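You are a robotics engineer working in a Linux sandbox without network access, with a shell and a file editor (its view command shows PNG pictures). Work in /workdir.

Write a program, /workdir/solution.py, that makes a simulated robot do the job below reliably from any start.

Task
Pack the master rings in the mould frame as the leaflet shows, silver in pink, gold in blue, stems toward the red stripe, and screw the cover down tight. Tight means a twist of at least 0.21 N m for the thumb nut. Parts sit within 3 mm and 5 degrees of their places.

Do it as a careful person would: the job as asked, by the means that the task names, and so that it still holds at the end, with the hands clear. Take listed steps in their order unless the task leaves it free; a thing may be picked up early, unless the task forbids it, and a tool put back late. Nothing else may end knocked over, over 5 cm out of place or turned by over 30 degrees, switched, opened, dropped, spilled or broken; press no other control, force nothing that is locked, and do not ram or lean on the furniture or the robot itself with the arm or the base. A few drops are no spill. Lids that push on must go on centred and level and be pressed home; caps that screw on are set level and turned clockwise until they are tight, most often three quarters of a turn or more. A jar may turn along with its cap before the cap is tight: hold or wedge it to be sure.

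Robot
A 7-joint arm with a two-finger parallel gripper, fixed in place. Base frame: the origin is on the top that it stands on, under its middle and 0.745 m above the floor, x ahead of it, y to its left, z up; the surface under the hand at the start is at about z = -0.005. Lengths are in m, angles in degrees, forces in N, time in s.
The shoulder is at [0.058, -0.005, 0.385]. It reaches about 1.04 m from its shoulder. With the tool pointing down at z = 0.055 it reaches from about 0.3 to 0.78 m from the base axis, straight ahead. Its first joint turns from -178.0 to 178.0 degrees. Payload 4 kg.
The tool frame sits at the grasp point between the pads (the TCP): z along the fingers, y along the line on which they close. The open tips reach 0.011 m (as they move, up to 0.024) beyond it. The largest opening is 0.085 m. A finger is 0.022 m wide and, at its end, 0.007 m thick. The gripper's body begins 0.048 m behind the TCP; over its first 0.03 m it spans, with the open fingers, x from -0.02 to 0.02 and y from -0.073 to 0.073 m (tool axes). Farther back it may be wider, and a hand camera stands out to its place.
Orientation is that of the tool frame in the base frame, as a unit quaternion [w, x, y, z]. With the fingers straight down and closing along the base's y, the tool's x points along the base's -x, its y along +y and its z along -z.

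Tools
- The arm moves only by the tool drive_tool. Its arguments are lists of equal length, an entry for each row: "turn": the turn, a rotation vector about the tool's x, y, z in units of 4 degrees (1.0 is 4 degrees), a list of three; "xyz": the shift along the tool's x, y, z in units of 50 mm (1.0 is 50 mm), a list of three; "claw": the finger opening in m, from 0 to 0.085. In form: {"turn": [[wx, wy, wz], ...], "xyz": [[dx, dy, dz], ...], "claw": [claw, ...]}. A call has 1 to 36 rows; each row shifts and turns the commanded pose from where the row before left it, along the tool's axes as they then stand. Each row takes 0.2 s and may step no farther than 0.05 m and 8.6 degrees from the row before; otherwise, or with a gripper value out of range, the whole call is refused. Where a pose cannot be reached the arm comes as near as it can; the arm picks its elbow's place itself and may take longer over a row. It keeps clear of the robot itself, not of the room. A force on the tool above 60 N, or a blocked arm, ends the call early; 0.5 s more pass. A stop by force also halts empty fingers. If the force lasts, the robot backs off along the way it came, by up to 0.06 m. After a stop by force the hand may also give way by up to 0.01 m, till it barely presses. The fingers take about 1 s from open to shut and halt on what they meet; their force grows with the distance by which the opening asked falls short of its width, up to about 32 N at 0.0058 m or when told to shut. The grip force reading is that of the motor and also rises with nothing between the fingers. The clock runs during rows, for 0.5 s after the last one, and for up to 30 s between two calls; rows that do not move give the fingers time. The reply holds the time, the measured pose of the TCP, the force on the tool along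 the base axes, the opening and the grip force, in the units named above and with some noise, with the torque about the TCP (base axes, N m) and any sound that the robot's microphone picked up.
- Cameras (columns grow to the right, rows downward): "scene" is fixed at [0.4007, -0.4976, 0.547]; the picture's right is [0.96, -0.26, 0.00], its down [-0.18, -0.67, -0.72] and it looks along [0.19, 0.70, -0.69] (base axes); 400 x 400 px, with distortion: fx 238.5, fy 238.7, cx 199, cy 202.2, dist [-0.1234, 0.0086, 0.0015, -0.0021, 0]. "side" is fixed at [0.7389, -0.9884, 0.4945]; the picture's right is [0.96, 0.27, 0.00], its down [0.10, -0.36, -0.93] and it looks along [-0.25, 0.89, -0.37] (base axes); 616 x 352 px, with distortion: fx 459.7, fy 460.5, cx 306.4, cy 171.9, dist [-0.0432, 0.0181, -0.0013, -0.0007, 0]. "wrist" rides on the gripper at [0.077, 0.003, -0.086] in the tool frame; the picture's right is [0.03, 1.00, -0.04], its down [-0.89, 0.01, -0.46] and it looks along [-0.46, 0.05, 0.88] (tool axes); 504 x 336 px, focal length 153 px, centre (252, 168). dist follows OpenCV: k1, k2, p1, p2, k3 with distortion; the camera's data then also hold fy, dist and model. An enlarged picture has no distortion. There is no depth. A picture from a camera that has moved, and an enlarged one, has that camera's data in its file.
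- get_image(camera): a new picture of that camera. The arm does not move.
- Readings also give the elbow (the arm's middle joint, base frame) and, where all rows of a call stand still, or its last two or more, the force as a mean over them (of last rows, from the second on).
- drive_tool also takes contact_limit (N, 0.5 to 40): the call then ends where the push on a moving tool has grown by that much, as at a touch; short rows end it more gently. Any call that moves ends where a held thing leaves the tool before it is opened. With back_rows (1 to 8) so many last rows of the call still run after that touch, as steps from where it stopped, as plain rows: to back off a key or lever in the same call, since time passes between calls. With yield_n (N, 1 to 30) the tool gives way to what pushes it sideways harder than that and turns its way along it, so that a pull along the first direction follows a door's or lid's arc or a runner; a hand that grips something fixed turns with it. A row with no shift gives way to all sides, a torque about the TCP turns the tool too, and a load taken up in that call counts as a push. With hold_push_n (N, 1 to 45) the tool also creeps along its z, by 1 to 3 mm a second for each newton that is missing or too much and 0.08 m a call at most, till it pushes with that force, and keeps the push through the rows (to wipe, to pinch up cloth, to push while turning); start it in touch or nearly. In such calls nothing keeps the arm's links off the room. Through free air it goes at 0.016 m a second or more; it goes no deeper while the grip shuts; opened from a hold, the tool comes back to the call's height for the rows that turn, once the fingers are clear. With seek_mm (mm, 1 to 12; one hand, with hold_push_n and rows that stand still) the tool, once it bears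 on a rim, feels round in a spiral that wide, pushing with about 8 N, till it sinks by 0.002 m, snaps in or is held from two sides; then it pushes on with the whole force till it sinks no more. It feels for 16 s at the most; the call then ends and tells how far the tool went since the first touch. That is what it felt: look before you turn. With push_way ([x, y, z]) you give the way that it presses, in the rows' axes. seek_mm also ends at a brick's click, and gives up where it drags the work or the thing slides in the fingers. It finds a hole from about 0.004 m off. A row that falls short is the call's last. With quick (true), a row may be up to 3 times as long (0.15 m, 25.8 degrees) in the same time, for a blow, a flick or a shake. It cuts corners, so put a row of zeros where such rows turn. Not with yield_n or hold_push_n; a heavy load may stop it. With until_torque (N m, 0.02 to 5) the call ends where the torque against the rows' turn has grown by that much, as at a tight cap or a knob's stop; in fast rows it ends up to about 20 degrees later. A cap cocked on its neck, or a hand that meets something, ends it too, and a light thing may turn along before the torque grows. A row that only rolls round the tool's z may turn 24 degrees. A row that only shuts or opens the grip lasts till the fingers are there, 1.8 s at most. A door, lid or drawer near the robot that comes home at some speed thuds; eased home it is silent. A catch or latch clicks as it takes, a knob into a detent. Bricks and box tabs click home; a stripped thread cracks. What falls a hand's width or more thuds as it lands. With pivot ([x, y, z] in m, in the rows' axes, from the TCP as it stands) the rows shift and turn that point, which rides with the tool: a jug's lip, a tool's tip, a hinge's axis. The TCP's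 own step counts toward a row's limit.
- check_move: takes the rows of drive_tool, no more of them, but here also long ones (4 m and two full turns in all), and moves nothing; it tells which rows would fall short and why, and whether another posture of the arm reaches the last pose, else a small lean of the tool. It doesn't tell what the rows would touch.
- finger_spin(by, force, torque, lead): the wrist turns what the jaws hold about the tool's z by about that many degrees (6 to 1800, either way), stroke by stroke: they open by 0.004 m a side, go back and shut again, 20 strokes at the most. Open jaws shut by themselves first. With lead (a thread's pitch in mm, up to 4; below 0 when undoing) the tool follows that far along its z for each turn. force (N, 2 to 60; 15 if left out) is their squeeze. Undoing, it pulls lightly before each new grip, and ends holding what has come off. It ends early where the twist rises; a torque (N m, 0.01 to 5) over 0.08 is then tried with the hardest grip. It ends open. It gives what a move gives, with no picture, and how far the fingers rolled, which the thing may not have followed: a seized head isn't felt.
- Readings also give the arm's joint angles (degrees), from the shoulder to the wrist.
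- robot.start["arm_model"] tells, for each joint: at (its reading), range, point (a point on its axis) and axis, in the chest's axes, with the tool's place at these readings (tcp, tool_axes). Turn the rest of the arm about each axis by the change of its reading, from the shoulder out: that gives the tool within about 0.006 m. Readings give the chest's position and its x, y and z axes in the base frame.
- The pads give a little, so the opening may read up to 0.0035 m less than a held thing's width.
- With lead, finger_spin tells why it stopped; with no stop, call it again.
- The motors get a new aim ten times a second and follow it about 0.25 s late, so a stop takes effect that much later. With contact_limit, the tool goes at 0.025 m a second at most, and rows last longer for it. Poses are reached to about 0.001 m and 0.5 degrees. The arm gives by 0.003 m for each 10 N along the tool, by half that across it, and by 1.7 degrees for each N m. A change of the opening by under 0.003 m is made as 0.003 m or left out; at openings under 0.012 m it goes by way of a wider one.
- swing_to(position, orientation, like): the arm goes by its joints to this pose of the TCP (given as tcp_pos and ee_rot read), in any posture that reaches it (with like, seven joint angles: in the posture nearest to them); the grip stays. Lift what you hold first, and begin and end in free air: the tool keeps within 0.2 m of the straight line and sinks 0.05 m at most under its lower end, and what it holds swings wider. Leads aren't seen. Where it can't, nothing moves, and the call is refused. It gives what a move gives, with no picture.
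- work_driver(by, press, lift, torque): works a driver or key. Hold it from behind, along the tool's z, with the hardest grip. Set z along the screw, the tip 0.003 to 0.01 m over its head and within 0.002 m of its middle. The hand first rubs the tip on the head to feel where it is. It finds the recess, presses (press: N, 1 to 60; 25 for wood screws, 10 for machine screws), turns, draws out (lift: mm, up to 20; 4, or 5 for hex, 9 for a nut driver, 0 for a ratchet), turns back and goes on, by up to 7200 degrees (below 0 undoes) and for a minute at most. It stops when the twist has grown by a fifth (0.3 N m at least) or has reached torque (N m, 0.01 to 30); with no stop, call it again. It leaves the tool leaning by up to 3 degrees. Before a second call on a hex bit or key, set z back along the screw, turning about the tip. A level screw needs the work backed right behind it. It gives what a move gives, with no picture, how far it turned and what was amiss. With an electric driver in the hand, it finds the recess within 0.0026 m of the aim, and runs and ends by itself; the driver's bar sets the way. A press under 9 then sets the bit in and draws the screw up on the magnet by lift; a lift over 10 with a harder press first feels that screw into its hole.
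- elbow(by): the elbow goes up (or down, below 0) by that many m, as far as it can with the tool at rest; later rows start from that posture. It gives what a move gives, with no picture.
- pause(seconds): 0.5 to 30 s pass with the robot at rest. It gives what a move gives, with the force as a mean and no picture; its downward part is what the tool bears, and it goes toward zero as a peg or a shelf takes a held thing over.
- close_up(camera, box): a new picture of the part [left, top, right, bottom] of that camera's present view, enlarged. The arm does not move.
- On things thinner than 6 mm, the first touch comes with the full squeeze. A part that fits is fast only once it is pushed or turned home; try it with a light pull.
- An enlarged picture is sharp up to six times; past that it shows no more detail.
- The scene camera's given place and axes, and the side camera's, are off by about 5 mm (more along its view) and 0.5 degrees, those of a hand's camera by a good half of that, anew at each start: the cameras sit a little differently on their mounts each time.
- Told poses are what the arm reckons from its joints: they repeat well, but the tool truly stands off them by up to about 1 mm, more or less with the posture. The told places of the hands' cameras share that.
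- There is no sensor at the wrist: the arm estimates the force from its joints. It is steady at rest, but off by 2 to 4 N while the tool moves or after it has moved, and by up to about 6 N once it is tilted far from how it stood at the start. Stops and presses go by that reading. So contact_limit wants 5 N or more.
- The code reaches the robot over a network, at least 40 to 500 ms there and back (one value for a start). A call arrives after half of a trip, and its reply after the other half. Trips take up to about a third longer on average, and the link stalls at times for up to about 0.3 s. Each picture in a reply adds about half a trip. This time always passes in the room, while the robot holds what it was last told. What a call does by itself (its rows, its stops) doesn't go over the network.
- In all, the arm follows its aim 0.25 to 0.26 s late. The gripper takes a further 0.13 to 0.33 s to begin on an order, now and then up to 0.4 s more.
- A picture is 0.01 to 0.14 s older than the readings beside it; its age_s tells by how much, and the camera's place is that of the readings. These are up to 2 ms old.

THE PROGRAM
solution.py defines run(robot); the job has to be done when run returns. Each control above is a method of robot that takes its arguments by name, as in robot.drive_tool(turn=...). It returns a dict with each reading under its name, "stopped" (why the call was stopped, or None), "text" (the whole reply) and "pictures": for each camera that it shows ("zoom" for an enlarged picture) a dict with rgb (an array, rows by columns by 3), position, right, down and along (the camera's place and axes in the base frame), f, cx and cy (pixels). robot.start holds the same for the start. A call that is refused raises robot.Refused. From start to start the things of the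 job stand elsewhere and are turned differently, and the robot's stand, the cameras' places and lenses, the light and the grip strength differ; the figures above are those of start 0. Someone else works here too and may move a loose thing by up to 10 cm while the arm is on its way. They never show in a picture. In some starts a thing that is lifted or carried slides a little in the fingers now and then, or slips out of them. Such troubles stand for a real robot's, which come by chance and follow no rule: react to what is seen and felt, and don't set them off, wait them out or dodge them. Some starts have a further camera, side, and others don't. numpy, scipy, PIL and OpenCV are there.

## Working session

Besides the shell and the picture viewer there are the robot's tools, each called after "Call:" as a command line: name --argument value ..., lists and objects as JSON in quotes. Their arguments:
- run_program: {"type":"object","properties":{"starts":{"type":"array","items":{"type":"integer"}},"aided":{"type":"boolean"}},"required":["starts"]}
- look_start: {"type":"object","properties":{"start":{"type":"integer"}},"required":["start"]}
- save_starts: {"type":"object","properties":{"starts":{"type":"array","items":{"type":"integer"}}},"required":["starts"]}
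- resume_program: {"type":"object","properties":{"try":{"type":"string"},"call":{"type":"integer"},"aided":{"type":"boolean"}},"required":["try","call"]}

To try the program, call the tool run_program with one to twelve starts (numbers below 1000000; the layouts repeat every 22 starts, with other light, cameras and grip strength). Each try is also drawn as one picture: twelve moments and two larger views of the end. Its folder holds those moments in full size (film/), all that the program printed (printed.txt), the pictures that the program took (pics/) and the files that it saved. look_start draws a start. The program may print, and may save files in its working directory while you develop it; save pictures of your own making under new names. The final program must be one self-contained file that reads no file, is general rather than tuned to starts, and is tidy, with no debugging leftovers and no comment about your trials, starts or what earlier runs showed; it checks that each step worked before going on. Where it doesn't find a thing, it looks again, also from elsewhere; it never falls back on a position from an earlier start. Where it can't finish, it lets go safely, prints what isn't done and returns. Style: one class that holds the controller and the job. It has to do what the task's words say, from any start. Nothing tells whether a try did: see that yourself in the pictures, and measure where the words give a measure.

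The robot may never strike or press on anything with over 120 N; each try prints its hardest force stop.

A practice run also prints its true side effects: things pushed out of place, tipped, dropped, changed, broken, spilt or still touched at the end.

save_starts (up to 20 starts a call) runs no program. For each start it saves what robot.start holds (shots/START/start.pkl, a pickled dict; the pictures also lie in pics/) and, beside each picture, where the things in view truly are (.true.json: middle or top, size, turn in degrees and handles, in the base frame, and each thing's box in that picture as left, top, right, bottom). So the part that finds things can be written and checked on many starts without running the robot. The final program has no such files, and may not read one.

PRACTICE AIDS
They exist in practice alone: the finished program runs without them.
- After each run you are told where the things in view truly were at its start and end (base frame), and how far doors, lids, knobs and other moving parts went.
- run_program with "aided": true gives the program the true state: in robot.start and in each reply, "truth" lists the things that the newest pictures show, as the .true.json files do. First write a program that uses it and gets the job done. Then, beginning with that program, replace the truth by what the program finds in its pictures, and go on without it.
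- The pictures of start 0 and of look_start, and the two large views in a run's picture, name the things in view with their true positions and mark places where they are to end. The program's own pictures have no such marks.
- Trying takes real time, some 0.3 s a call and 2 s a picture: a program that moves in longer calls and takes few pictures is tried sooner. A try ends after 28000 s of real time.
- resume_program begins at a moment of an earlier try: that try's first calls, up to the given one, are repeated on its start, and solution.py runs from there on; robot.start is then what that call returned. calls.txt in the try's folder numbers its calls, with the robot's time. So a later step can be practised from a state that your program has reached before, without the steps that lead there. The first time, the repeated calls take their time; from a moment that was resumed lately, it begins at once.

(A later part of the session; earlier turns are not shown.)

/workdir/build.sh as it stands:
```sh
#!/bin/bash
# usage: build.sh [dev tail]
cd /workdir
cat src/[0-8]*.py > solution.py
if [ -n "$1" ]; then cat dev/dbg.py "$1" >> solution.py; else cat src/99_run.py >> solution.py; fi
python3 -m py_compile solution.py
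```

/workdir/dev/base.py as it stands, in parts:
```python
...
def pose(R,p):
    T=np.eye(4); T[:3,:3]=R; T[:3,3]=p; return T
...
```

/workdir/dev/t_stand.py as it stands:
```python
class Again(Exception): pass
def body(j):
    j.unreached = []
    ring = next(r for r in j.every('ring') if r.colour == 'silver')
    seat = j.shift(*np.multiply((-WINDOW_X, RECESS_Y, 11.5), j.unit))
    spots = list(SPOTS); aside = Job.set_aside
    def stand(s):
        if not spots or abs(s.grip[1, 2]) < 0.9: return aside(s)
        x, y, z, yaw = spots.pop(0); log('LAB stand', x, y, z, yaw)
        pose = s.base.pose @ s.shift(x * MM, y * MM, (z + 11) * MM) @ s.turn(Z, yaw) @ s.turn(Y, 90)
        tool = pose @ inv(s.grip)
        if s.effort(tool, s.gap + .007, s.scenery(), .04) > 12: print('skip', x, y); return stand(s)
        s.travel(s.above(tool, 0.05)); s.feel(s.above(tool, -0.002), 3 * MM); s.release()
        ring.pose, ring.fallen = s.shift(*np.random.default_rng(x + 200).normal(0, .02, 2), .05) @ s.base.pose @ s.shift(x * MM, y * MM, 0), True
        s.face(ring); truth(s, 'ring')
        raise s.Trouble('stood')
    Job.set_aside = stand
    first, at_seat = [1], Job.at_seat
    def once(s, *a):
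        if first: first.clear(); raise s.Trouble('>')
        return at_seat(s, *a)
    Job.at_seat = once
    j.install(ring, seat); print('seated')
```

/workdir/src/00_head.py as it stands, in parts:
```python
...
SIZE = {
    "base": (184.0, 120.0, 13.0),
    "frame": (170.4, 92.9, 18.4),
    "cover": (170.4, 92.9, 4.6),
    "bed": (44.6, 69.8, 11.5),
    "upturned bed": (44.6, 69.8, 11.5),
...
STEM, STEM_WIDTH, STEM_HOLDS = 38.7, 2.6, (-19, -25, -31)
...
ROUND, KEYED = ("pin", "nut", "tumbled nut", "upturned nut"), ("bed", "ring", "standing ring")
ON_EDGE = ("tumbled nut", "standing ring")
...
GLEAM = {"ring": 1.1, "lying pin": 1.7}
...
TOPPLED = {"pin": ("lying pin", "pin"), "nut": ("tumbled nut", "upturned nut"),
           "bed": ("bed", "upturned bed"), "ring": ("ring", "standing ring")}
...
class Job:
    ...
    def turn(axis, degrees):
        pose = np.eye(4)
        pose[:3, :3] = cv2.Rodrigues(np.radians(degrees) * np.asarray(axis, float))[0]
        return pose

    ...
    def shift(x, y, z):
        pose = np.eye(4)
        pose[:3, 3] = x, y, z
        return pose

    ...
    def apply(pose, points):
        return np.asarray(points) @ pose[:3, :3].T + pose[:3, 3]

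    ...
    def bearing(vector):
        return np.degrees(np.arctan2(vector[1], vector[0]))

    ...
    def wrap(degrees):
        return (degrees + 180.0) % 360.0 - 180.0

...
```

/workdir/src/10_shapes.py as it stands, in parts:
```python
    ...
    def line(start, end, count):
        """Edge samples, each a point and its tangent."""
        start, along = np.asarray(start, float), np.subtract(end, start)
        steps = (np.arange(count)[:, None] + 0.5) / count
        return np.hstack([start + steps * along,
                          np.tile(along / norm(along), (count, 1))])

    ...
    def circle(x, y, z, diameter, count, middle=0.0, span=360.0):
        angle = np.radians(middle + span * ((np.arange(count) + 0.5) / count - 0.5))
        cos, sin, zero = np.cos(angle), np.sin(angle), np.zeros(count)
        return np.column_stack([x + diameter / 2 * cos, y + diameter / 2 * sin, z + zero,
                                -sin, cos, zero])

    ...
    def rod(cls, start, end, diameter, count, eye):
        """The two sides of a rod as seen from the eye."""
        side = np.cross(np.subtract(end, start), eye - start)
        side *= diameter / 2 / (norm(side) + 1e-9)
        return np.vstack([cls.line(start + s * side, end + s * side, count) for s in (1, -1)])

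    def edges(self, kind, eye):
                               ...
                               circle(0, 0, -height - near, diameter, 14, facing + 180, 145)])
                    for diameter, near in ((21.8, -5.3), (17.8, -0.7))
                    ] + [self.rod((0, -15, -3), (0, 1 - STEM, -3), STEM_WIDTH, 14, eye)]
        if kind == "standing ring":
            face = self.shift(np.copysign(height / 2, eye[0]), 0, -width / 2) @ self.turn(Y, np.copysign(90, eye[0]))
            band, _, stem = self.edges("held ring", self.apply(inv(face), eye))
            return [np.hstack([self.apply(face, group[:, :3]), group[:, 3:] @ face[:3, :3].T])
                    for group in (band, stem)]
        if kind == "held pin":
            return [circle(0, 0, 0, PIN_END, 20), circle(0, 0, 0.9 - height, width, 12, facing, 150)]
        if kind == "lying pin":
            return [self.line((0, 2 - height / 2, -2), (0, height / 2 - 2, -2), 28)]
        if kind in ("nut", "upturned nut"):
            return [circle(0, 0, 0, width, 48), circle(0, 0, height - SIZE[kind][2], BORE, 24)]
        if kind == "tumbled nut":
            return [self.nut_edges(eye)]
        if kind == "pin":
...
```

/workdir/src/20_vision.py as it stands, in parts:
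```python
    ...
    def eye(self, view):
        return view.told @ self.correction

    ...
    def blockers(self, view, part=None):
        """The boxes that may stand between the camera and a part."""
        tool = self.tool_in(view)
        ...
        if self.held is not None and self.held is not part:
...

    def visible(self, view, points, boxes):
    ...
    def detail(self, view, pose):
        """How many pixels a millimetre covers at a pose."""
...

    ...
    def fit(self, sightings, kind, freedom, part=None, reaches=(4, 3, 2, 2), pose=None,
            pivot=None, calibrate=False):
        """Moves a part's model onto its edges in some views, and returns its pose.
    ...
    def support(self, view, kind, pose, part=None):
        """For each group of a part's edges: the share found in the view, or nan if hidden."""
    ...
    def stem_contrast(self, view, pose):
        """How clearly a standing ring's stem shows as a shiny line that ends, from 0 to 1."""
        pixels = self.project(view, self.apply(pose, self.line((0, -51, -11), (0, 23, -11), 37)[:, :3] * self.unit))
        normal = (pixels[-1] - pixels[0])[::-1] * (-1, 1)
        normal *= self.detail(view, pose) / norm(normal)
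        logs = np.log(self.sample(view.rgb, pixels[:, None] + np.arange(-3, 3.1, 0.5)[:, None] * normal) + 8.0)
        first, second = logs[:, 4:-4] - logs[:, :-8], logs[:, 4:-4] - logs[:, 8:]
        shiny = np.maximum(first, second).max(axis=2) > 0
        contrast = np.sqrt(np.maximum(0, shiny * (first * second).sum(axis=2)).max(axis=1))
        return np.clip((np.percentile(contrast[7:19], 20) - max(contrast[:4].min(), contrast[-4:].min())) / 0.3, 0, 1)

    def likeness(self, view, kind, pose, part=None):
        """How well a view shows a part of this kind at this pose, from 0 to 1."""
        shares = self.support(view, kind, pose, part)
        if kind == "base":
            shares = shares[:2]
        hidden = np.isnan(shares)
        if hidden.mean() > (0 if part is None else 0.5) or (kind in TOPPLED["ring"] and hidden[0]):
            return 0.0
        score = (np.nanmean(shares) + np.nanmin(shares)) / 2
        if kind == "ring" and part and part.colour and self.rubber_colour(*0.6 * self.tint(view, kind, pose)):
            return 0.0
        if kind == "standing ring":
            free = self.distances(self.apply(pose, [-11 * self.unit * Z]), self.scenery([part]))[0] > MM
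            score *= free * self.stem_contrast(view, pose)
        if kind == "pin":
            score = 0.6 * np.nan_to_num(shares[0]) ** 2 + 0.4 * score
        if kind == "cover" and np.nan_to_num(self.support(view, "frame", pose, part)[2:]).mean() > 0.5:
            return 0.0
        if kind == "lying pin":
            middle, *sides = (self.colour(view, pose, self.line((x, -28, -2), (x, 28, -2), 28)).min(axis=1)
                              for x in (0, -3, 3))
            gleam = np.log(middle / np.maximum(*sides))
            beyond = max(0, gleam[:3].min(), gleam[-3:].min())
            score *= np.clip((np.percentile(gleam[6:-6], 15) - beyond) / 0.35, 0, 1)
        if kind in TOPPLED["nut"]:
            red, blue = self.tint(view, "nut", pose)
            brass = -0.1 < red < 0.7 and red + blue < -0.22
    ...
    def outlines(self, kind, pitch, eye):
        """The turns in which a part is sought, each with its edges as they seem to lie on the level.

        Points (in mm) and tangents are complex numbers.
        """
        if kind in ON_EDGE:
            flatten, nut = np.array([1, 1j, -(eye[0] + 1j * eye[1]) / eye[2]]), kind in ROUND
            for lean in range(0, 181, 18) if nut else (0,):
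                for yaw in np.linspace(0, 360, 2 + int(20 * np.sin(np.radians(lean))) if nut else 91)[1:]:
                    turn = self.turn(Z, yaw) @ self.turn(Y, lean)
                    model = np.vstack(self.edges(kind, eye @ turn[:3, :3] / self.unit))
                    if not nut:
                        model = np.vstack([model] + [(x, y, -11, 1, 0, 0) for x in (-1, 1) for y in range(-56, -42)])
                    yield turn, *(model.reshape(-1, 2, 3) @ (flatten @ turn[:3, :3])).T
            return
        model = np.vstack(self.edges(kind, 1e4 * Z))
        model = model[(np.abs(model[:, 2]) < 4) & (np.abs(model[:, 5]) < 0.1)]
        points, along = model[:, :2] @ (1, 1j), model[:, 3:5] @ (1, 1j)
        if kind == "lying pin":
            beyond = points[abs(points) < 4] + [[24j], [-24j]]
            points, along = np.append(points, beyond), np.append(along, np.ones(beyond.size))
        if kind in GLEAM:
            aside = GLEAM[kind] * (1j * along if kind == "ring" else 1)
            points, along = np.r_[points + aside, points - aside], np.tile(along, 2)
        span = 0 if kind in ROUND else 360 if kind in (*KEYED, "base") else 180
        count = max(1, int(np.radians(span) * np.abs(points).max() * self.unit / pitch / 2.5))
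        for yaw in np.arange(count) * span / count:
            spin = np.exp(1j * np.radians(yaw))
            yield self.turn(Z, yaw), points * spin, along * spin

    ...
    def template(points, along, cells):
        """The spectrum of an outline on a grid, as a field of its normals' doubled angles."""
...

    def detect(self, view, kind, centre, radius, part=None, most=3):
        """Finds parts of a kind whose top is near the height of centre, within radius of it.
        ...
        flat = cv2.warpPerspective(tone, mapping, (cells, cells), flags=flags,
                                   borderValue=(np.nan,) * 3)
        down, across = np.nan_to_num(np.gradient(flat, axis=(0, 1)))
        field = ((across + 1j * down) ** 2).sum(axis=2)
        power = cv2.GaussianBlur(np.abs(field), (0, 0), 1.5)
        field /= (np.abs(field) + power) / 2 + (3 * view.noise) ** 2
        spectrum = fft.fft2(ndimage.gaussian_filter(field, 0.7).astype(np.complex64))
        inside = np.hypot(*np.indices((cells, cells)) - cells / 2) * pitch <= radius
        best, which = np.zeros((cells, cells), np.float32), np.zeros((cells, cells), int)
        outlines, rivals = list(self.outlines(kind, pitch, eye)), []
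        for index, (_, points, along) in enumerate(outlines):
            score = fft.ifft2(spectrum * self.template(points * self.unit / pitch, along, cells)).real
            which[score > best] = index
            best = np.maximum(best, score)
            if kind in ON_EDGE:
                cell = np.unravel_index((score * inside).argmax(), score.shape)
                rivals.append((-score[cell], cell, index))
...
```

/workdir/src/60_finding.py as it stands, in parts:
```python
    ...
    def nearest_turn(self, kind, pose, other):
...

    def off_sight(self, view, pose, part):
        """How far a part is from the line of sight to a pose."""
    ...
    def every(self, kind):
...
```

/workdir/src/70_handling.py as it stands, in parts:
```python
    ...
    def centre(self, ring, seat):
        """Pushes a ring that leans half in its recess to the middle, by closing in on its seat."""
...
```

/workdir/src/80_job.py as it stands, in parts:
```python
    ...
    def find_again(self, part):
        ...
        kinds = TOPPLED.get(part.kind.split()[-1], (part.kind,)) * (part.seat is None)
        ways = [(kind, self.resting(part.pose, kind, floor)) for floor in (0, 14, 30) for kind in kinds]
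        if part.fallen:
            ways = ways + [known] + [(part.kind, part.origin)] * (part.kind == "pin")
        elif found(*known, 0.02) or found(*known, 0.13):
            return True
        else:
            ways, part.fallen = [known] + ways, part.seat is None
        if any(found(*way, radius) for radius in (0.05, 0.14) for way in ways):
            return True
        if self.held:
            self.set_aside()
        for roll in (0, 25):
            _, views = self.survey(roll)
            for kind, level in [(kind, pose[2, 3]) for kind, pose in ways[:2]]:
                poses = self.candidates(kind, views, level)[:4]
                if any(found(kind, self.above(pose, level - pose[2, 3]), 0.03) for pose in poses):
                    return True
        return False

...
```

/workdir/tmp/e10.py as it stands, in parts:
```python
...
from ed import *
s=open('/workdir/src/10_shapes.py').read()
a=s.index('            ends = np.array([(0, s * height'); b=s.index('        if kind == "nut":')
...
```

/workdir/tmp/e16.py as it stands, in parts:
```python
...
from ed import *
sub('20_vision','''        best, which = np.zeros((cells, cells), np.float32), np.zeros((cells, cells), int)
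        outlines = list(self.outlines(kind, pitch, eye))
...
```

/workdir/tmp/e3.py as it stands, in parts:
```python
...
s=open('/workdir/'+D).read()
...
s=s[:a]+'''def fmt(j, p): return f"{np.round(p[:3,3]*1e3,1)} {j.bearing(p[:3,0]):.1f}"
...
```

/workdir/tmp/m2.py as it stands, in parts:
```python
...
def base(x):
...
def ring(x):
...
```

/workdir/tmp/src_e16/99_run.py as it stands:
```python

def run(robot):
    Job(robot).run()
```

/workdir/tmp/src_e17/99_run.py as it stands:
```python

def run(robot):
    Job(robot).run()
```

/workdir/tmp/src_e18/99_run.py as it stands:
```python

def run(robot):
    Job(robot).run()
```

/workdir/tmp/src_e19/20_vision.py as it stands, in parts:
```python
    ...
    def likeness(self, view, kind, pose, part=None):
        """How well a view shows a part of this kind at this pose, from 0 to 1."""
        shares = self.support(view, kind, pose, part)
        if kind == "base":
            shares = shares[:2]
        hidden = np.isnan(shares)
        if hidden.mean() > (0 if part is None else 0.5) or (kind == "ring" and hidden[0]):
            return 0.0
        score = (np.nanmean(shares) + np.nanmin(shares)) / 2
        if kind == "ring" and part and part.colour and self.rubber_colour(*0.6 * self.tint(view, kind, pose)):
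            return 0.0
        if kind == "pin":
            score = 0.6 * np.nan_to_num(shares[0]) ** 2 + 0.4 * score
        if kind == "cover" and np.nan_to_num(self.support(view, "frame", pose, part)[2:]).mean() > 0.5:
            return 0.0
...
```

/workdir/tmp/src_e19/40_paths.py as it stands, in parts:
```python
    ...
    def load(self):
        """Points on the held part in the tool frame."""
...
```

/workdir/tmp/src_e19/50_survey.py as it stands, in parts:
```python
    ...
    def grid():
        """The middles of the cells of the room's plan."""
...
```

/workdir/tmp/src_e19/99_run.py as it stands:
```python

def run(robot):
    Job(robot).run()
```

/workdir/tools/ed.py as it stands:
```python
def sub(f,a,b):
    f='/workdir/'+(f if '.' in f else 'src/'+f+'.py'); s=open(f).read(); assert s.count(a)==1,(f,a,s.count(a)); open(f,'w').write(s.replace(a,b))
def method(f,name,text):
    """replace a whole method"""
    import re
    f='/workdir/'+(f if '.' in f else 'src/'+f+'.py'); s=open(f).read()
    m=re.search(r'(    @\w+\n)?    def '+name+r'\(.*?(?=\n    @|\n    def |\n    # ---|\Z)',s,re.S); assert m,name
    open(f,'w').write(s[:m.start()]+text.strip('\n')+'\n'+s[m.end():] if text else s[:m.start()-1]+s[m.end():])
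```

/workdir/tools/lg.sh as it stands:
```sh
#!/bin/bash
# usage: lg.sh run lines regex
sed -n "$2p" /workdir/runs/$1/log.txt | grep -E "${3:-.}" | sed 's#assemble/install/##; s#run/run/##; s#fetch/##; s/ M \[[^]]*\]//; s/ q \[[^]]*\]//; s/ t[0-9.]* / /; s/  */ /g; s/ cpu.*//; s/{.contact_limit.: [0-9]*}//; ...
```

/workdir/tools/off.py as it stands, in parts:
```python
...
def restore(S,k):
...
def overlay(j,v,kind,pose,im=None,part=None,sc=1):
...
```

View /workdir/tmp/a.png

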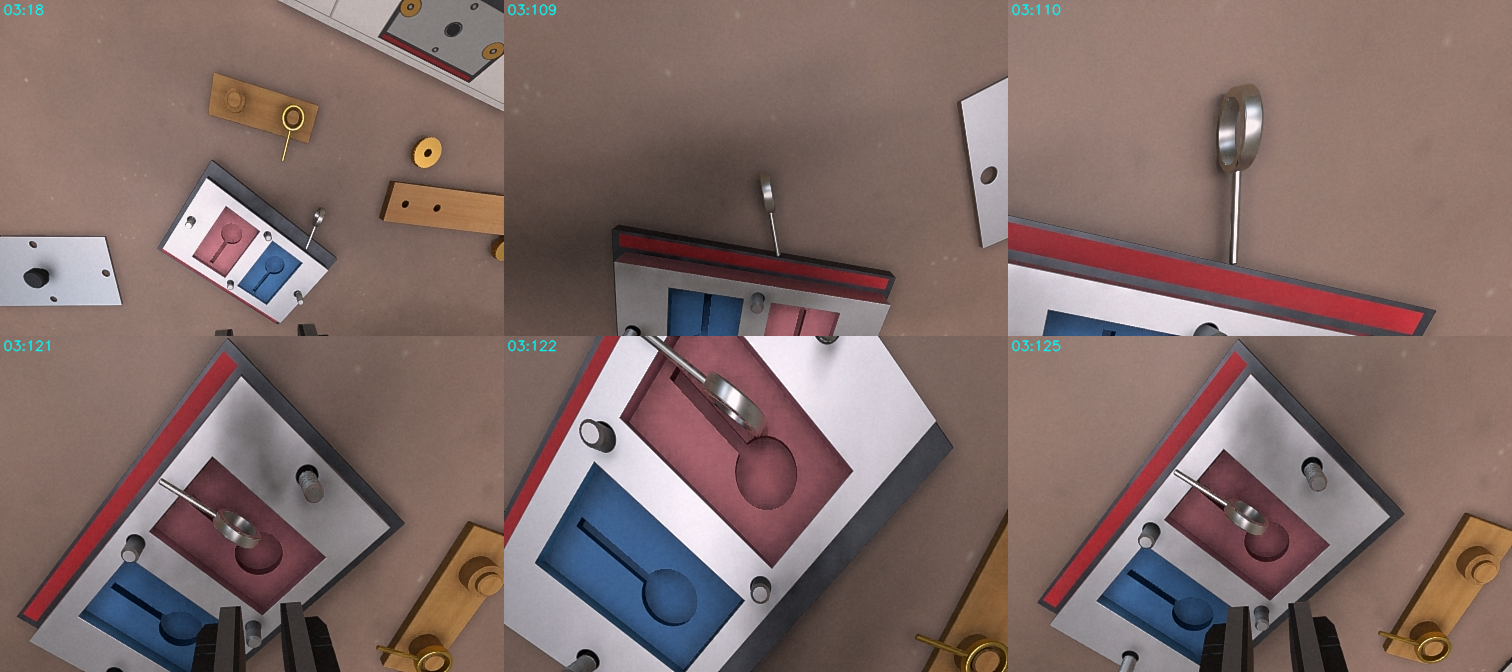

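```bash
cd /workdir; export OMP_NUM_THREADS=1; cat > tools/stand.py <<'EOF'
import sys; sys.path.insert(0,'/workdir/tools')
from off import *
from multiprocessing import Pool
S=pickle.load(open('/workdir/runs/064_start103/shots.pkl','rb'))
def one(k):
    j,v=restore(S,k); ring=next(p for p in j.every('ring') if p.colour=='silver')
    T=j.shift(.2847,.3433,.0154)@j.turn(Z,-96.8) if k<104 else j.shift(.1316,.4504,.0151)@j.turn(Z,87.5) if k<113 else j.base.pose@j.shift(-.0405,-.0095,.0335)@j.turn(Z,10)
    c=ring.pose[:3,3].copy(); c[2]=T[2,3]+(.006 if k>113 else 0); ring.kind='standing ring'
    r=.05 if norm(c-T[:3,3])<.05 and v.f>300 else .14
    if not j.visible(v,j.apply(T,[(0,0,0),(0,-.036,-.008)]),j.blockers(v,ring)[:12]).all(): return
    h=j.detect(v,'standing ring',c,r,ring,most=5)
    mid=lambda p:p@j.shift(0,0,-.011)
    ok=[j.off_sight(v,mid(p),SimpleNamespace(pose=mid(T)))<.004 and abs(j.wrap(j.bearing(p[:3,1])-j.bearing(T[:3,1])))<20 for s,p in h]
    t=[(s,p) for (s,p),o in zip(h,ok) if o]; f=[(s,p) for (s,p),o in zip(h,ok) if not o]
    d=lambda a: f"{a[0][0]:.2f} {np.round(j.support(v,'standing ring',a[0][1],ring),2)} c{j.stem_contrast(v,a[0][1]):.1f}" if a else '-'
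    im=v.rgb.copy()
    for a in (t[:1]+f[:1]): overlay(j,v,'standing ring',a[1],im,ring)
    st,sf=(t[0][0] if t else 0),(f[0][0] if f else 0)
    return k,f"{k} px{j.detail(v,T):.1f} T {d(t)} F {d(f)}",'ok' if st>max(.6,sf) else 'FALSE' if sf>.6 else 'miss',im
ks=[k for k,s in enumerate(S) if 'sight' in s['who'] and (2<=k<=28 or 98<=k<=103 or 107<=k<=112 or 116<=k<=146)]
R=[r for r in Pool(6).map(one,ks) if r]
for r in R:
    if r[2]!='ok': print(r[1],r[2])
print({w:sum(r[2]==w for r in R) for w in ('ok','miss','FALSE')})
B=[r for r in R if r[2]!='ok'][-9:] if len(sys.argv)<2 else [r for r in R if str(r[0]) in sys.argv[1:]]
grid([r[3] for r in B],3,'/workdir/tmp/a.png',1,[str(r[0]) for r in B])
EOF
nproc; python tools/stand.py
```

```text
1
3 px2.6 T - F 0.61 [0.57 0.74] c1.0 FALSE
15 px1.4 T - F 0.47 [0.39 0.71] c1.0 miss
17 px0.9 T - F 0.43 [0.64  nan] c0.7 miss
21 px1.2 T - F 0.24 [0.68  nan] c0.4 miss
22 px1.2 T - F 0.58 [0.71  nan] c0.8 miss
23 px2.9 T - F 0.00 [nan nan] c0.0 miss
26 px1.2 T - F 0.59 [0.5  0.84] c1.0 miss
98 px2.8 T - F 0.48 [0.54 0.56] c0.9 miss
100 px3.6 T - F 0.14 [0.46 0.56] c0.3 miss
102 px3.2 T - F 0.50 [0.46 0.62] c1.0 miss
103 px3.1 T 0.62 [0.96 0.5 ] c1.0 F 0.70 [0.71 0.71] c1.0 FALSE
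111 px3.4 T - F 0.68 [0.61 0.89] c1.0 FALSE
116 px1.3 T 0.25 [0.89 0.93] c0.3 F 0.57 [0.57 0.57] c1.0 miss
117 px1.6 T - F 0.58 [0.82 0.5 ] c1.0 miss
121 px2.3 T - F 0.68 [0.68 0.68] c1.0 FALSE
125 px2.1 T - F 0.39 [0.5  0.36] c1.0 miss
127 px1.9 T - F 0.22 [0.54 0.2 ] c0.8 miss
128 px2.1 T - F 0.64 [0.64 0.64] c1.0 FALSE
129 px2.5 T - F 0.61 [0.57 0.71] c1.0 FALSE
130 px2.5 T - F 0.02 [0.54 0.18] c0.1 miss
131 px2.4 T 0.09 [0.61 0.54] c0.2 F 0.22 [0.4  0.21] c0.8 miss
132 px1.9 T 0.48 [0.93 0.57] c0.7 F 0.06 [0.36 0.33] c0.2 miss
133 px1.6 T - F 0.33 [0.75 0.57] c0.5 miss
134 px1.6 T - F 0.72 [0.68 0.86] c1.0 FALSE
135 px1.5 T - F 0.10 [0.36 0.68] c0.2 miss
137 px3.0 T - F 0.51 [0.5  0.54] c1.0 miss
138 px1.0 T 0.00 [0.68 0.43] c0.0 F 0.30 [0.56 0.54] c0.5 miss
139 px1.0 T - F 0.25 [0.5  0.46] c0.5 miss
140 px0.9 T 0.05 [0.57 0.89] c0.1 F 0.66 [0.64 0.79] c1.0 FALSE
141 px1.0 T - F 0.62 [0.54 0.89] c1.0 FALSE
143 px0.9 T - F 0.40 [0.68 0.43] c0.8 miss
144 px1.3 T 0.04 [0.75 0.61] c0.1 F 0.23 [0.61 0.59] c0.4 miss
145 px1.3 T - F 0.69 [0.68 0.71] c1.0 FALSE
146 px3.0 T 0.71 [0.93 0.68] c1.0 F 0.72 [0.75 0.79] c0.9 FALSE
{'ok': 25, 'miss': 23, 'FALSE': 11}
```

```bash
cd /workdir; export OMP_NUM_THREADS=1; sed -i 's/Pool(6).map(one,ks)/map(one,[k for k in ks if len(sys.argv)<2 or str(k) in sys.argv[1:]])/' tools/stand.py; python tools/stand.py 98 100 102 111 121 125 128 130 137 >/dev/null
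```

```text
(no output)
```

View /workdir/tmp/a.png

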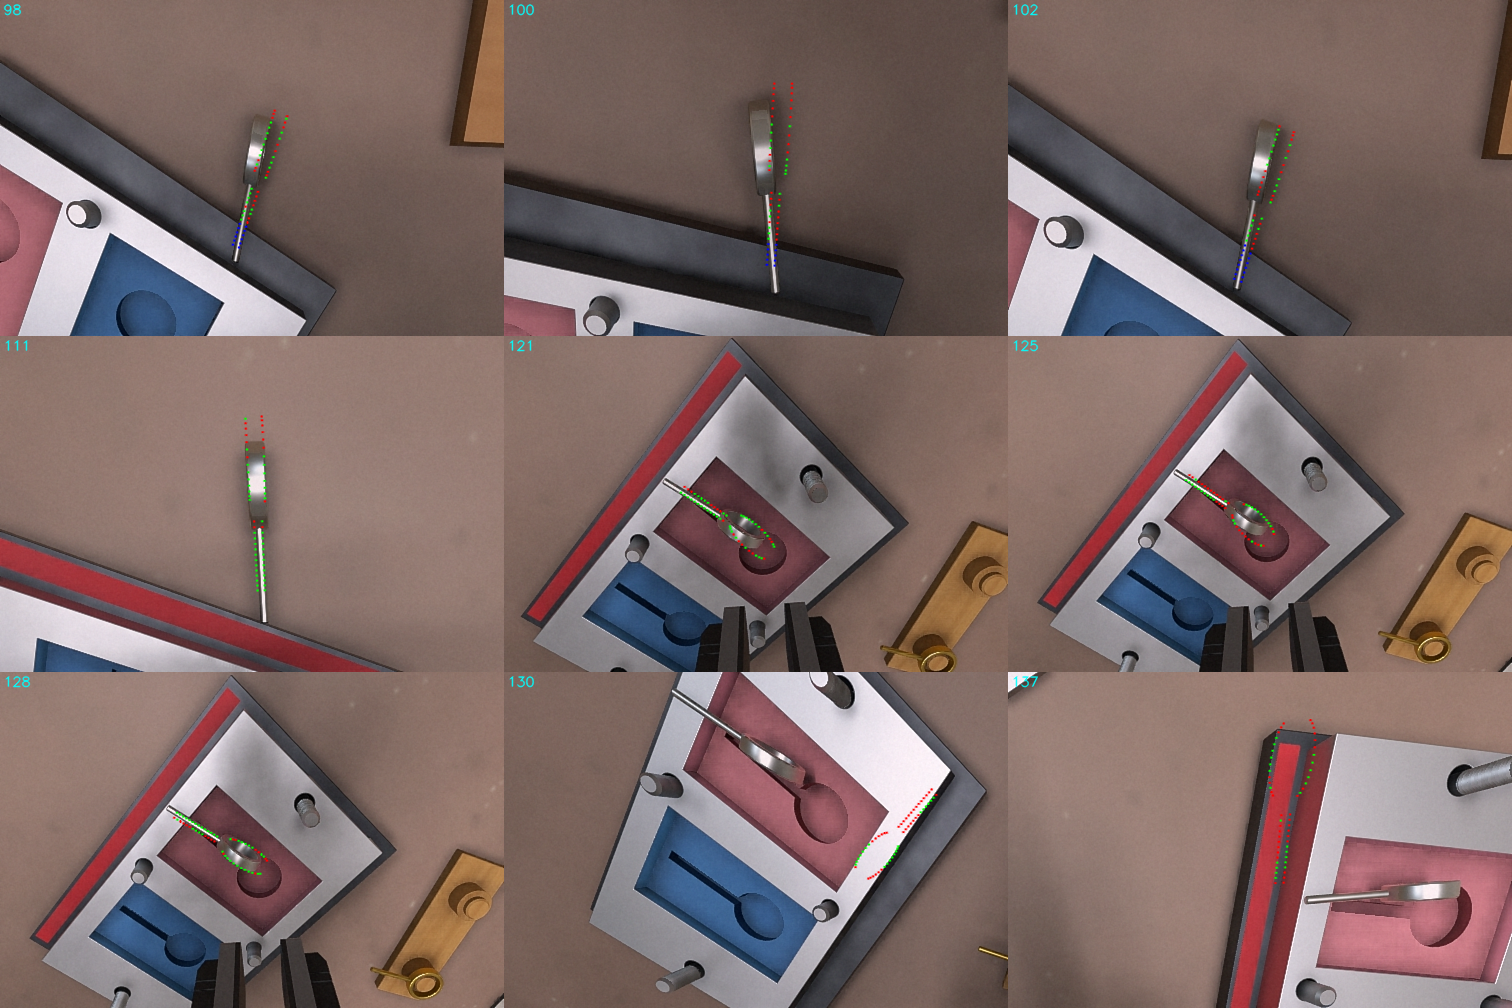

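```bash
cd /workdir; export OMP_NUM_THREADS=1; cat > /tmp/e.py <<'EOF'
import sys; sys.path.insert(0,'/workdir/tools')
from ed import *
import re
s=open('/workdir/src/10_shapes.py').read()
a=s.index('        if kind == "standing ring":'); b=s.index('        if kind == "held pin":')
s=s[:a]+'''        if kind == "standing ring":
            axle, facing = -width / 2, self.bearing(eye[1:])
            rims = np.vstack([circle(0, axle, np.copysign(2.3, eye[0]) * s, width, 12, facing + 90 * (s + 1), 145)
                              for s in (1, -1)])[:, (2, 0, 1, 5, 3, 4)]
            return [np.vstack([rims, self.rod((-2.3, 0, axle), (2.3, 0, axle), width, 4, eye)]),
                    np.vstack([self.rod((0, -13, axle), (0, 1 - STEM, axle), 2 * GLEAM["ring"], 12, eye),
                               self.line((-0.5, -STEM, axle), (0.5, -STEM, axle), 4)])]
'''+s[b:]
open('/workdir/src/10_shapes.py','w').write(s)
sub('20_vision','''                    if not nut:
                        model = np.vstack([model] + [(x, y, -11, 1, 0, 0) for x in (-1, 1) for y in range(-56, -42)])
''','')
s=open('/workdir/src/20_vision.py').read()
a=s.index('        best, which = np.zeros')
s=s[:a]+'''        apart = 2 * int(0.4 * min(SIZE[kind.replace("standing ", "")][:2]) * self.unit / pitch) + 1

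        def summits(score, which, count):
            top = (score == ndimage.maximum_filter(score, apart)) & (score > 0.25) & inside
            return [(score[cell], self.shift(*corner + pitch * np.flip(cell), centre[2]) @ turns[which[cell]])
                    for cell in sorted(zip(*np.nonzero(top)), key=lambda cell: -score[cell])[:count]]

        best, which = np.zeros((cells, cells), np.float32), np.zeros((cells, cells), int)
        turns, rivals = [], []
        for index, (turn, points, along) in enumerate(self.outlines(kind, pitch, eye)):
            score = fft.ifft2(spectrum * self.template(points * self.unit / pitch, along, cells)).real
            turns.append(turn)
            which[score > best] = index
            best = np.maximum(best, score)
            if kind in ON_EDGE:
                rivals += summits(score, np.full_like(which, index), 1 if kind in ROUND else 4)
        if kind == "standing ring":
            rivals = [(score * (0.3 + self.stem_contrast(view, pose)), pose) for score, pose in rivals]
        found, reach, lean = [], max(3, round(2 * shrink)), 15 * (kind in ON_EDGE)
        rise = {"base": 15, "tumbled nut": 9, "pin": 0, "lying pin": 0, "ring": 0}.get(kind, 3)
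        rise *= part is None or part.seat is None
        for _, pose in summits(best, which, most) + sorted(rivals, key=lambda rival: -rival[0])[:24]:
            if part:
                pose = self.nearest_turn(kind, pose, part.pose)
            pose = self.fit([(view, pose)], kind, (9, 9, rise, lean, lean, 9), part,
                            (reach,) * (3 if lean else 1) + (3, 2))
            found.append((self.likeness(view, kind, pose, part), pose))
        return sorted(found, key=lambda hit: -hit[0])
'''
open('/workdir/src/20_vision.py','w').write(s)
sub('20_vision','''score *= free * self''','''score *= free * (not hidden.any()) * self''')
sub('20_vision','''(kind in TOPPLED["ring"] and hidden[0]):''','''(kind == "ring" and hidden[0]):''')
EOF
python /tmp/e.py; time python tools/stand.py
```

```text
7 px2.2 T 0.49 [0.41 0.73] c1.0 F 0.47 [0.34 0.83] c1.0 miss
21 px1.2 T 0.57 [0.56 0.58] c1.0 F 0.48 [0.41 0.71] c1.0 miss
23 px2.9 T 0.72 [0.81 0.69] c1.0 F 0.75 [0.75 0.75] c1.0 FALSE
101 px3.8 T 0.58 [0.81 0.5 ] c1.0 F 0.84 [0.78 1.  ] c1.0 FALSE
107 px1.9 T - F 0.76 [0.69 0.96] c1.0 FALSE
116 px1.3 T 0.54 [0.53 0.71] c0.9 F 0.51 [0.5  0.54] c1.0 miss
127 px1.9 T 0.02 [0.59 0.96] c0.0 F 0.08 [0.45 0.54] c0.2 miss
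129 px2.5 T - F 0.21 [0.33 0.43] c0.6 miss
130 px2.5 T - F 0.33 [0.75 0.86] c0.4 miss
131 px2.4 T - F 0.52 [0.5  0.57] c1.0 miss
132 px1.9 T 0.56 [0.81 0.75] c0.7 F 0.41 [0.56 0.36] c1.0 miss
133 px1.6 T 0.00 [0.56 0.54] c0.0 F 0.43 [0.53 0.39] c1.0 miss
135 px1.5 T 0.00 [0.59 0.79] c0.0 F 0.25 [0.56 0.43] c0.5 miss
137 px3.0 T 0.43 [0.56 0.86] c0.7 F 0.70 [0.66 0.82] c1.0 FALSE
138 px1.0 T - F 0.24 [0.47 0.36] c0.6 miss
139 px1.0 T 0.25 [0.31 0.57] c0.7 F 0.36 [0.64 0.39] c0.8 miss
140 px0.9 T 0.00 [0.75 0.86] c0.0 F 0.29 [0.33 0.54] c0.7 miss
141 px1.0 T - F 0.50 [0.47 0.61] c1.0 miss
143 px0.9 T 0.01 [0.56 0.93] c0.0 F 0.40 [0.41 0.54] c0.9 miss
144 px1.3 T 0.00 [0.72 0.89] c0.0 F 0.47 [0.48 0.46] c1.0 miss
145 px1.3 T 0.00 [0.56 1.  ] c0.0 F 0.29 [0.33 0.46] c0.8 miss
{'ok': 38, 'miss': 17, 'FALSE': 4}
real	2m52.474s
user	2m52.122s
sys	0m0.316s
```

```bash
cd /workdir; export OMP_NUM_THREADS=1; sed -i 's/np.percentile(contrast\[7:19\], 20)/np.median(contrast[7:19])/' src/20_vision.py; sed -i 's/<.004 and/<.0065 and/' tools/stand.py; time python tools/stand.py
```

```text
7 px2.2 T 0.51 [0.47 0.62] c1.0 F 0.47 [0.34 0.83] c1.0 miss
131 px2.4 T 0.52 [0.5  0.57] c1.0 F 0.46 [0.44 0.54] c1.0 miss
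141 px1.0 T - F 0.45 [0.34 0.75] c1.0 miss
146 px3.0 T - F 0.56 [0.53 0.64] c1.0 miss
{'ok': 55, 'miss': 4, 'FALSE': 0}
real	2m55.384s
user	2m54.875s
sys	0m0.356s
```

View /workdir/tmp/a.png

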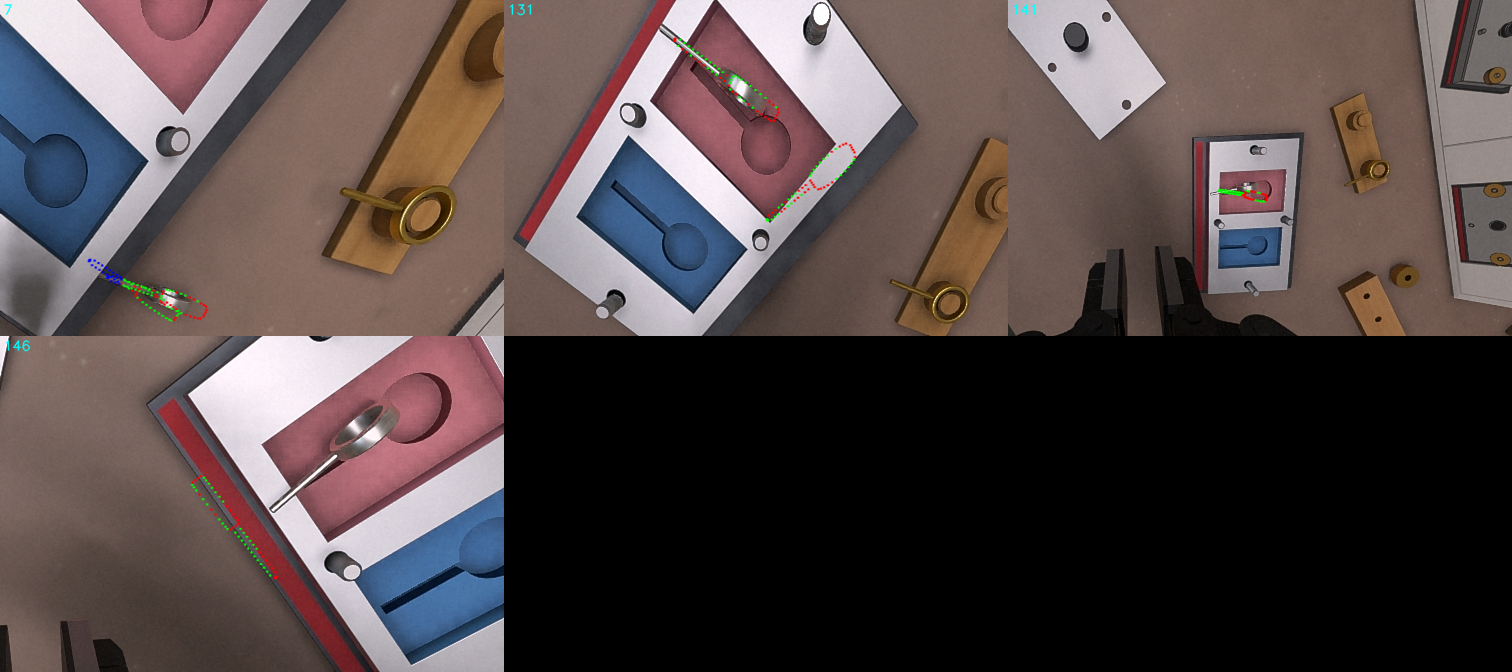

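```bash
cd /workdir; export OMP_NUM_THREADS=1; cat > /tmp/e.py <<'EOF'
import sys; sys.path.insert(0,'/workdir/tools')
from ed import *
sub('80_job','''        if any(found(*way, radius) for radius in (0.05, 0.14) for way in ways):
''','''        trials = [(*way, radius) for radius in (0.05, 0.14) for way in ways]
        # Straight edges may pass for a standing ring, so that is tried last.
        if any(found(*trial) for trial in sorted(trials, key=lambda trial: trial[0] == "standing ring")):
''')
sub('80_job','ways[:2]]','ways[:3]]')
EOF
python /tmp/e.py; (echo "SPOTS = [(-38, -5, 11.5, 10), (30, 0, 11.5, 100), (20, -130, -13, 60)]"; cat dev/t_stand.py) > tmp/b.py; python tools/resume.py 063_start103 580 tmp/b.py
```

```text
(no output)
```

Call:
resume_program --try "063_start103" --call 580 --aided true

```text
start 103: the program ran to its end; ended at 2882 s after 882 calls; force stops 0; side effects: none; picture: runs/065_start103/film.png
truly, at the start (base frame, m): mould clamp base middle [0.221, 0.414, 0.02], turned -113.0 degrees; double mould frame middle [0.186, 0.204, 0.002], turned -16.0 degrees; cover plate middle [0.134, 0.663, 0.006], turned -77.0 degrees; guide pin middle [0.323, 0.25, 0.016], turned 162.0 degrees; rubber bed middle [0.257, 0.604, -0.001], turned -74.0 degrees; master ring middle [0.357, 0.461, 0.017], turned -91.0 degrees; rubber pad middle [0.242, 0.778, 0.008], turned -70.0 degrees; guide pin middle [0.328, 0.211, 0.016], turned 55.0 degrees; rubber bed middle [0.541, 0.694, -0.001], turned -112.0 degrees; master ring middle [0.357, 0.402, 0.017], turned -90.0 degrees; rubber pad middle [0.323, 0.049, 0.008], turned -91.0 degrees; thumb nut middle [0.302, 0.093, 0.0], turned 152.0 degrees; thumb nut middle [0.378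, 0.25, 0.0], turned -71.0 degrees; leaflet middle [0.524, 0.416, 0.123], turned -90.0 degrees; ring rest middle [0.371, 0.432, 0.005], turned -90.0 degrees; pin block middle [0.331, 0.186, 0.001], turned -83.0 degrees
truly, at the end (base frame, m): mould clamp base middle [0.221, 0.414, 0.02], turned -113.0 degrees; double mould frame middle [0.22, 0.415, 0.016], turned 67.0 degrees; cover plate middle [0.134, 0.663, 0.006], turned -77.0 degrees; guide pin middle [0.255, 0.4, 0.018], turned -143.0 degrees; rubber bed middle [0.234, 0.445, 0.012], turned -113.0 degrees; master ring middle [0.232, 0.446, 0.015], turned 65.0 degrees; rubber pad middle [0.242, 0.778, 0.008], turned -70.0 degrees; guide pin middle [0.186, 0.43, 0.018], turned 127.0 degrees; rubber bed middle [0.207, 0.386, 0.012], turned -113.0 degrees; master ring middle [0.358, 0.403, 0.017], turned -90.0 degrees; rubber pad middle [0.323, 0.049, 0.008], turned -91.0 degrees; thumb nut middle [0.302, 0.093, 0.0], turned 152.0 degrees; thumb nut middle [0.378, 0.25, 0.0], turned -71.0 degrees; ring rest middle [0.372, 0.432, 0.005], turned -90.0 degrees; pin block middle [0.331, 0.186, 0.001], turned -83.0 degrees; leaflet middle [0.546, 0.383, 0.123], turned -95.0 degrees
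    ring [-37.9 -20.6  22.5] 100 90    ring [-44.2 130.3  10.5] 23 0 | z 171.2 gap 0.0128 [-1.3, 2.9, 2.2]
    ring [43.7 -0.5 22.5] -164 90    ring [-44.5 130.3  10.5] 23 0 | z 171.3 gap 0.0128 [-0.3, 1.8, 0.7]
    ring [  33.5 -141.2   -5.5] 149 90    ring [-44.6 130.1  10.5] 23 0 | z 171.2 gap 0.0128 [0.8, -1.4, 0.4]
seated
real 1133 cpu 338 MB 417
```

```bash
cd /workdir; cat > tools/ev.sh <<'EOF'
#!/bin/bash
# usage: ev.sh run lines kind
/workdir/tools/lg.sh $1 "$2" "LAB|DROP|TROUBLE|choose_hold|measure .*$3|sight .*$3|shot|probe [-0-9]" | grep -B1 -E "DBG|LAB" | grep -v '^--' | sed -E 's/^#[0-9]+ shot ([0-9]+).*/\1/; s/DBG sight//; s/DBG //; s/ yaw.*tilt/ tilt/' | awk '/^[0-9]+$/{printf "%s",$0; next}{print}' | awk '/NONE/{n=n" "$1; next}{if(n)print "   none:"n; n=""; print}END{if(n)print "   none:"n}'
EOF
chmod +x tools/ev.sh; tools/ev.sh 065_start103 1,3000 ring | grep -v " r0.0[12]" | head -60
```

```text
TROUBLE > run/install
   none: 2 3 4 5 6 7 8 9 10 11 12 13 14 15 16 17 18 19 20 21 22 23
24 standing ring silver r0.140 [285.7 342.8 16. ] -95.8 [0.69 1. ]
measure standing ring [285.7 343. 16.5] -96.4 True TRUE [ 0.4 0. -1.4] tilt 90/9
choose_hold standing ring tilt 0 direct False side (90, 0)
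measure standing ring [285.8 343.3 15.9] -96.3 True TRUE [ 0.4 0. -1.1] tilt 90/9
LAB stand -38 -5 11.5 10
28TROUBLE stood run/install/fetch
   none: 31 32 33 34 35 36 37 38 39 40 41 42 43 44 45 46 47 48
49 standing ring silver r0.050 [227.8 455.7 31. ] -103.9 [0.78 0.94]
measure standing ring [229.7 453.9 41.9] -102.8 True TRUE [-0.6 -0.4 0.2] tilt 90/8
choose_hold standing ring tilt 0 direct False side (90, 0)
measure standing ring [232.5 453.1 39.3] -103.0 False TRUE [-0.4 -1. -0.3] tilt 90/5
measure standing ring [229.3 454.5 41.3] -102.9 False TRUE [ 0.1 -0. 0.8] tilt 90/8
TROUBLE the standing ring is not where it was run/install/pick/close_in
   none: 57 58 59 60 61 62 63 64 65 66 67 68 69 70
71 standing ring silver r0.050 [229.8 456.4 30.9] -102.9 [0.59 1. ]
measure standing ring [228.9 454.1 40.8] -104.0 False TRUE [0.3 0.4 1.1] tilt 90/7
73 standing ring silver r0.050 [229.6 453.3 46.7] -103.7 [0.72 0.79]
measure standing ring [230.8 454. 41. ] -103.2 True TRUE [ 0.1 0.1 -0.9] tilt 90/1
choose_hold standing ring tilt 10 direct False side (90, 0)
measure standing ring [230.8 454. 41.3] -102.8 True TRUE [-0.4 -0.1 -0.9] tilt 90/2
LAB stand 30 0 11.5 100
77TROUBLE stood run/install/fetch
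   none: 80 81 82 83 84 85 86 87 88 89 90 91 92 93 94 95 96
97 standing ring silver r0.050 [209.3 384.5 32.4] -11.4 [0.78 0.93]
measure standing ring [205.7 386.2 41.4] -13.9 True TRUE [0.4 0.3 0.4] tilt 90/7
choose_hold standing ring tilt 0 direct False side (90, 0)
measure standing ring [205.9 386.1 40.7] -12.1 True TRUE [0. 0.5 0.9] tilt 90/6
TROUBLE the ring slipped out of the fingers run/install/pick/lift/move/follow/note
   none: 103 104 105 106 107 108 109 110 111 112 113 114
115 ring silver r0.140 [345.8 411. 31.4] -176.1 [0.7 1. ]
measure ring [357.8 415. -4.2] -156.9 False TRUE [21.6 25.2 5.5] tilt 0/84
117 ring silver r0.140 [336. 407.4 64.2] 179.1 [0.75 0.96]
   none: 118 119 120 121
122 standing ring silver r0.050 [207.7 386.2 30.8] -13.5 [0.62 0.64]
measure standing ring [206.4 385.4 42.8] -12.6 True TRUE [ 0.1 -0.2 -1.1] tilt 95/7
choose_hold standing ring tilt 0 direct False side (90, 6)
measure standing ring [199.2 386.8 28.5] -52.7 False TRUE [12.7 8.4 14.3] tilt 95/64
measure standing ring [207.3 386.6 39.7] -13.8 True TRUE [-0.1 -0.1 0.6] tilt 95/4
LAB stand 20 -130 -13 60
128TROUBLE stood run/install/fetch
   none: 131 132 133 134 135 136 137 138 139 140 141 142 143 144 145 146
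147 standing ring silver r0.050 [ 87. 445.6 16.3] -54.8 [0.81 0.89]
measure standing ring [ 87. 445.4 15.5] -54.8 True TRUE [ 0.2 0.2 -0.5] tilt 90/13
choose_hold standing ring tilt 0 direct False side (90, 0)
measure standing ring [ 86.9 445.1 16.5] -54.1 True TRUE [-0.1 0.3 -1.6] tilt 90/13
151 ring silver r0.050 [246.1 605.6 -0.7] -11.3 [1. 1.]
measure ring [246.1 605.6 -1.4] -11.1 True TRUE [-0.5 0.2 0.5] tilt 0/0
choose_hold ring tilt 0 direct True side (90, 0)
measure ring [246.2 605.6 -1.5] -11.1 True TRUE [-0.5 0.2 0.6] tilt 0/0
probe -0.09
155TROUBLE the ring slipped out of the fingers run/install/place/close_in/face/try_travel/swing/note
   none: 158 159 160 161 162 163 164 165 166 167 168 169 170 171 172 173 174 175 176 177 178 179 180 181 182
183 standing ring silver r0.140 [194.6 503.9 29.7] -29.0 [0.72 0.79]
   none: 184
185 standing ring silver r0.140 [211.2 407.2 46.5] 69.1 [0.62 0.64]
   none: 186 187
245 ring silver r0.030 [131.9 240. -1.9] -62.4 [1. 1.]
measure ring [132. 240.1 -1.3] -62.2 True TRUE [-0.6 -0.2 0.3] tilt 180/0
```

```bash
cd /workdir; cp -r src tmp/src_e20; ./build.sh dev/t_drop.py
```

```text
(no output)
```

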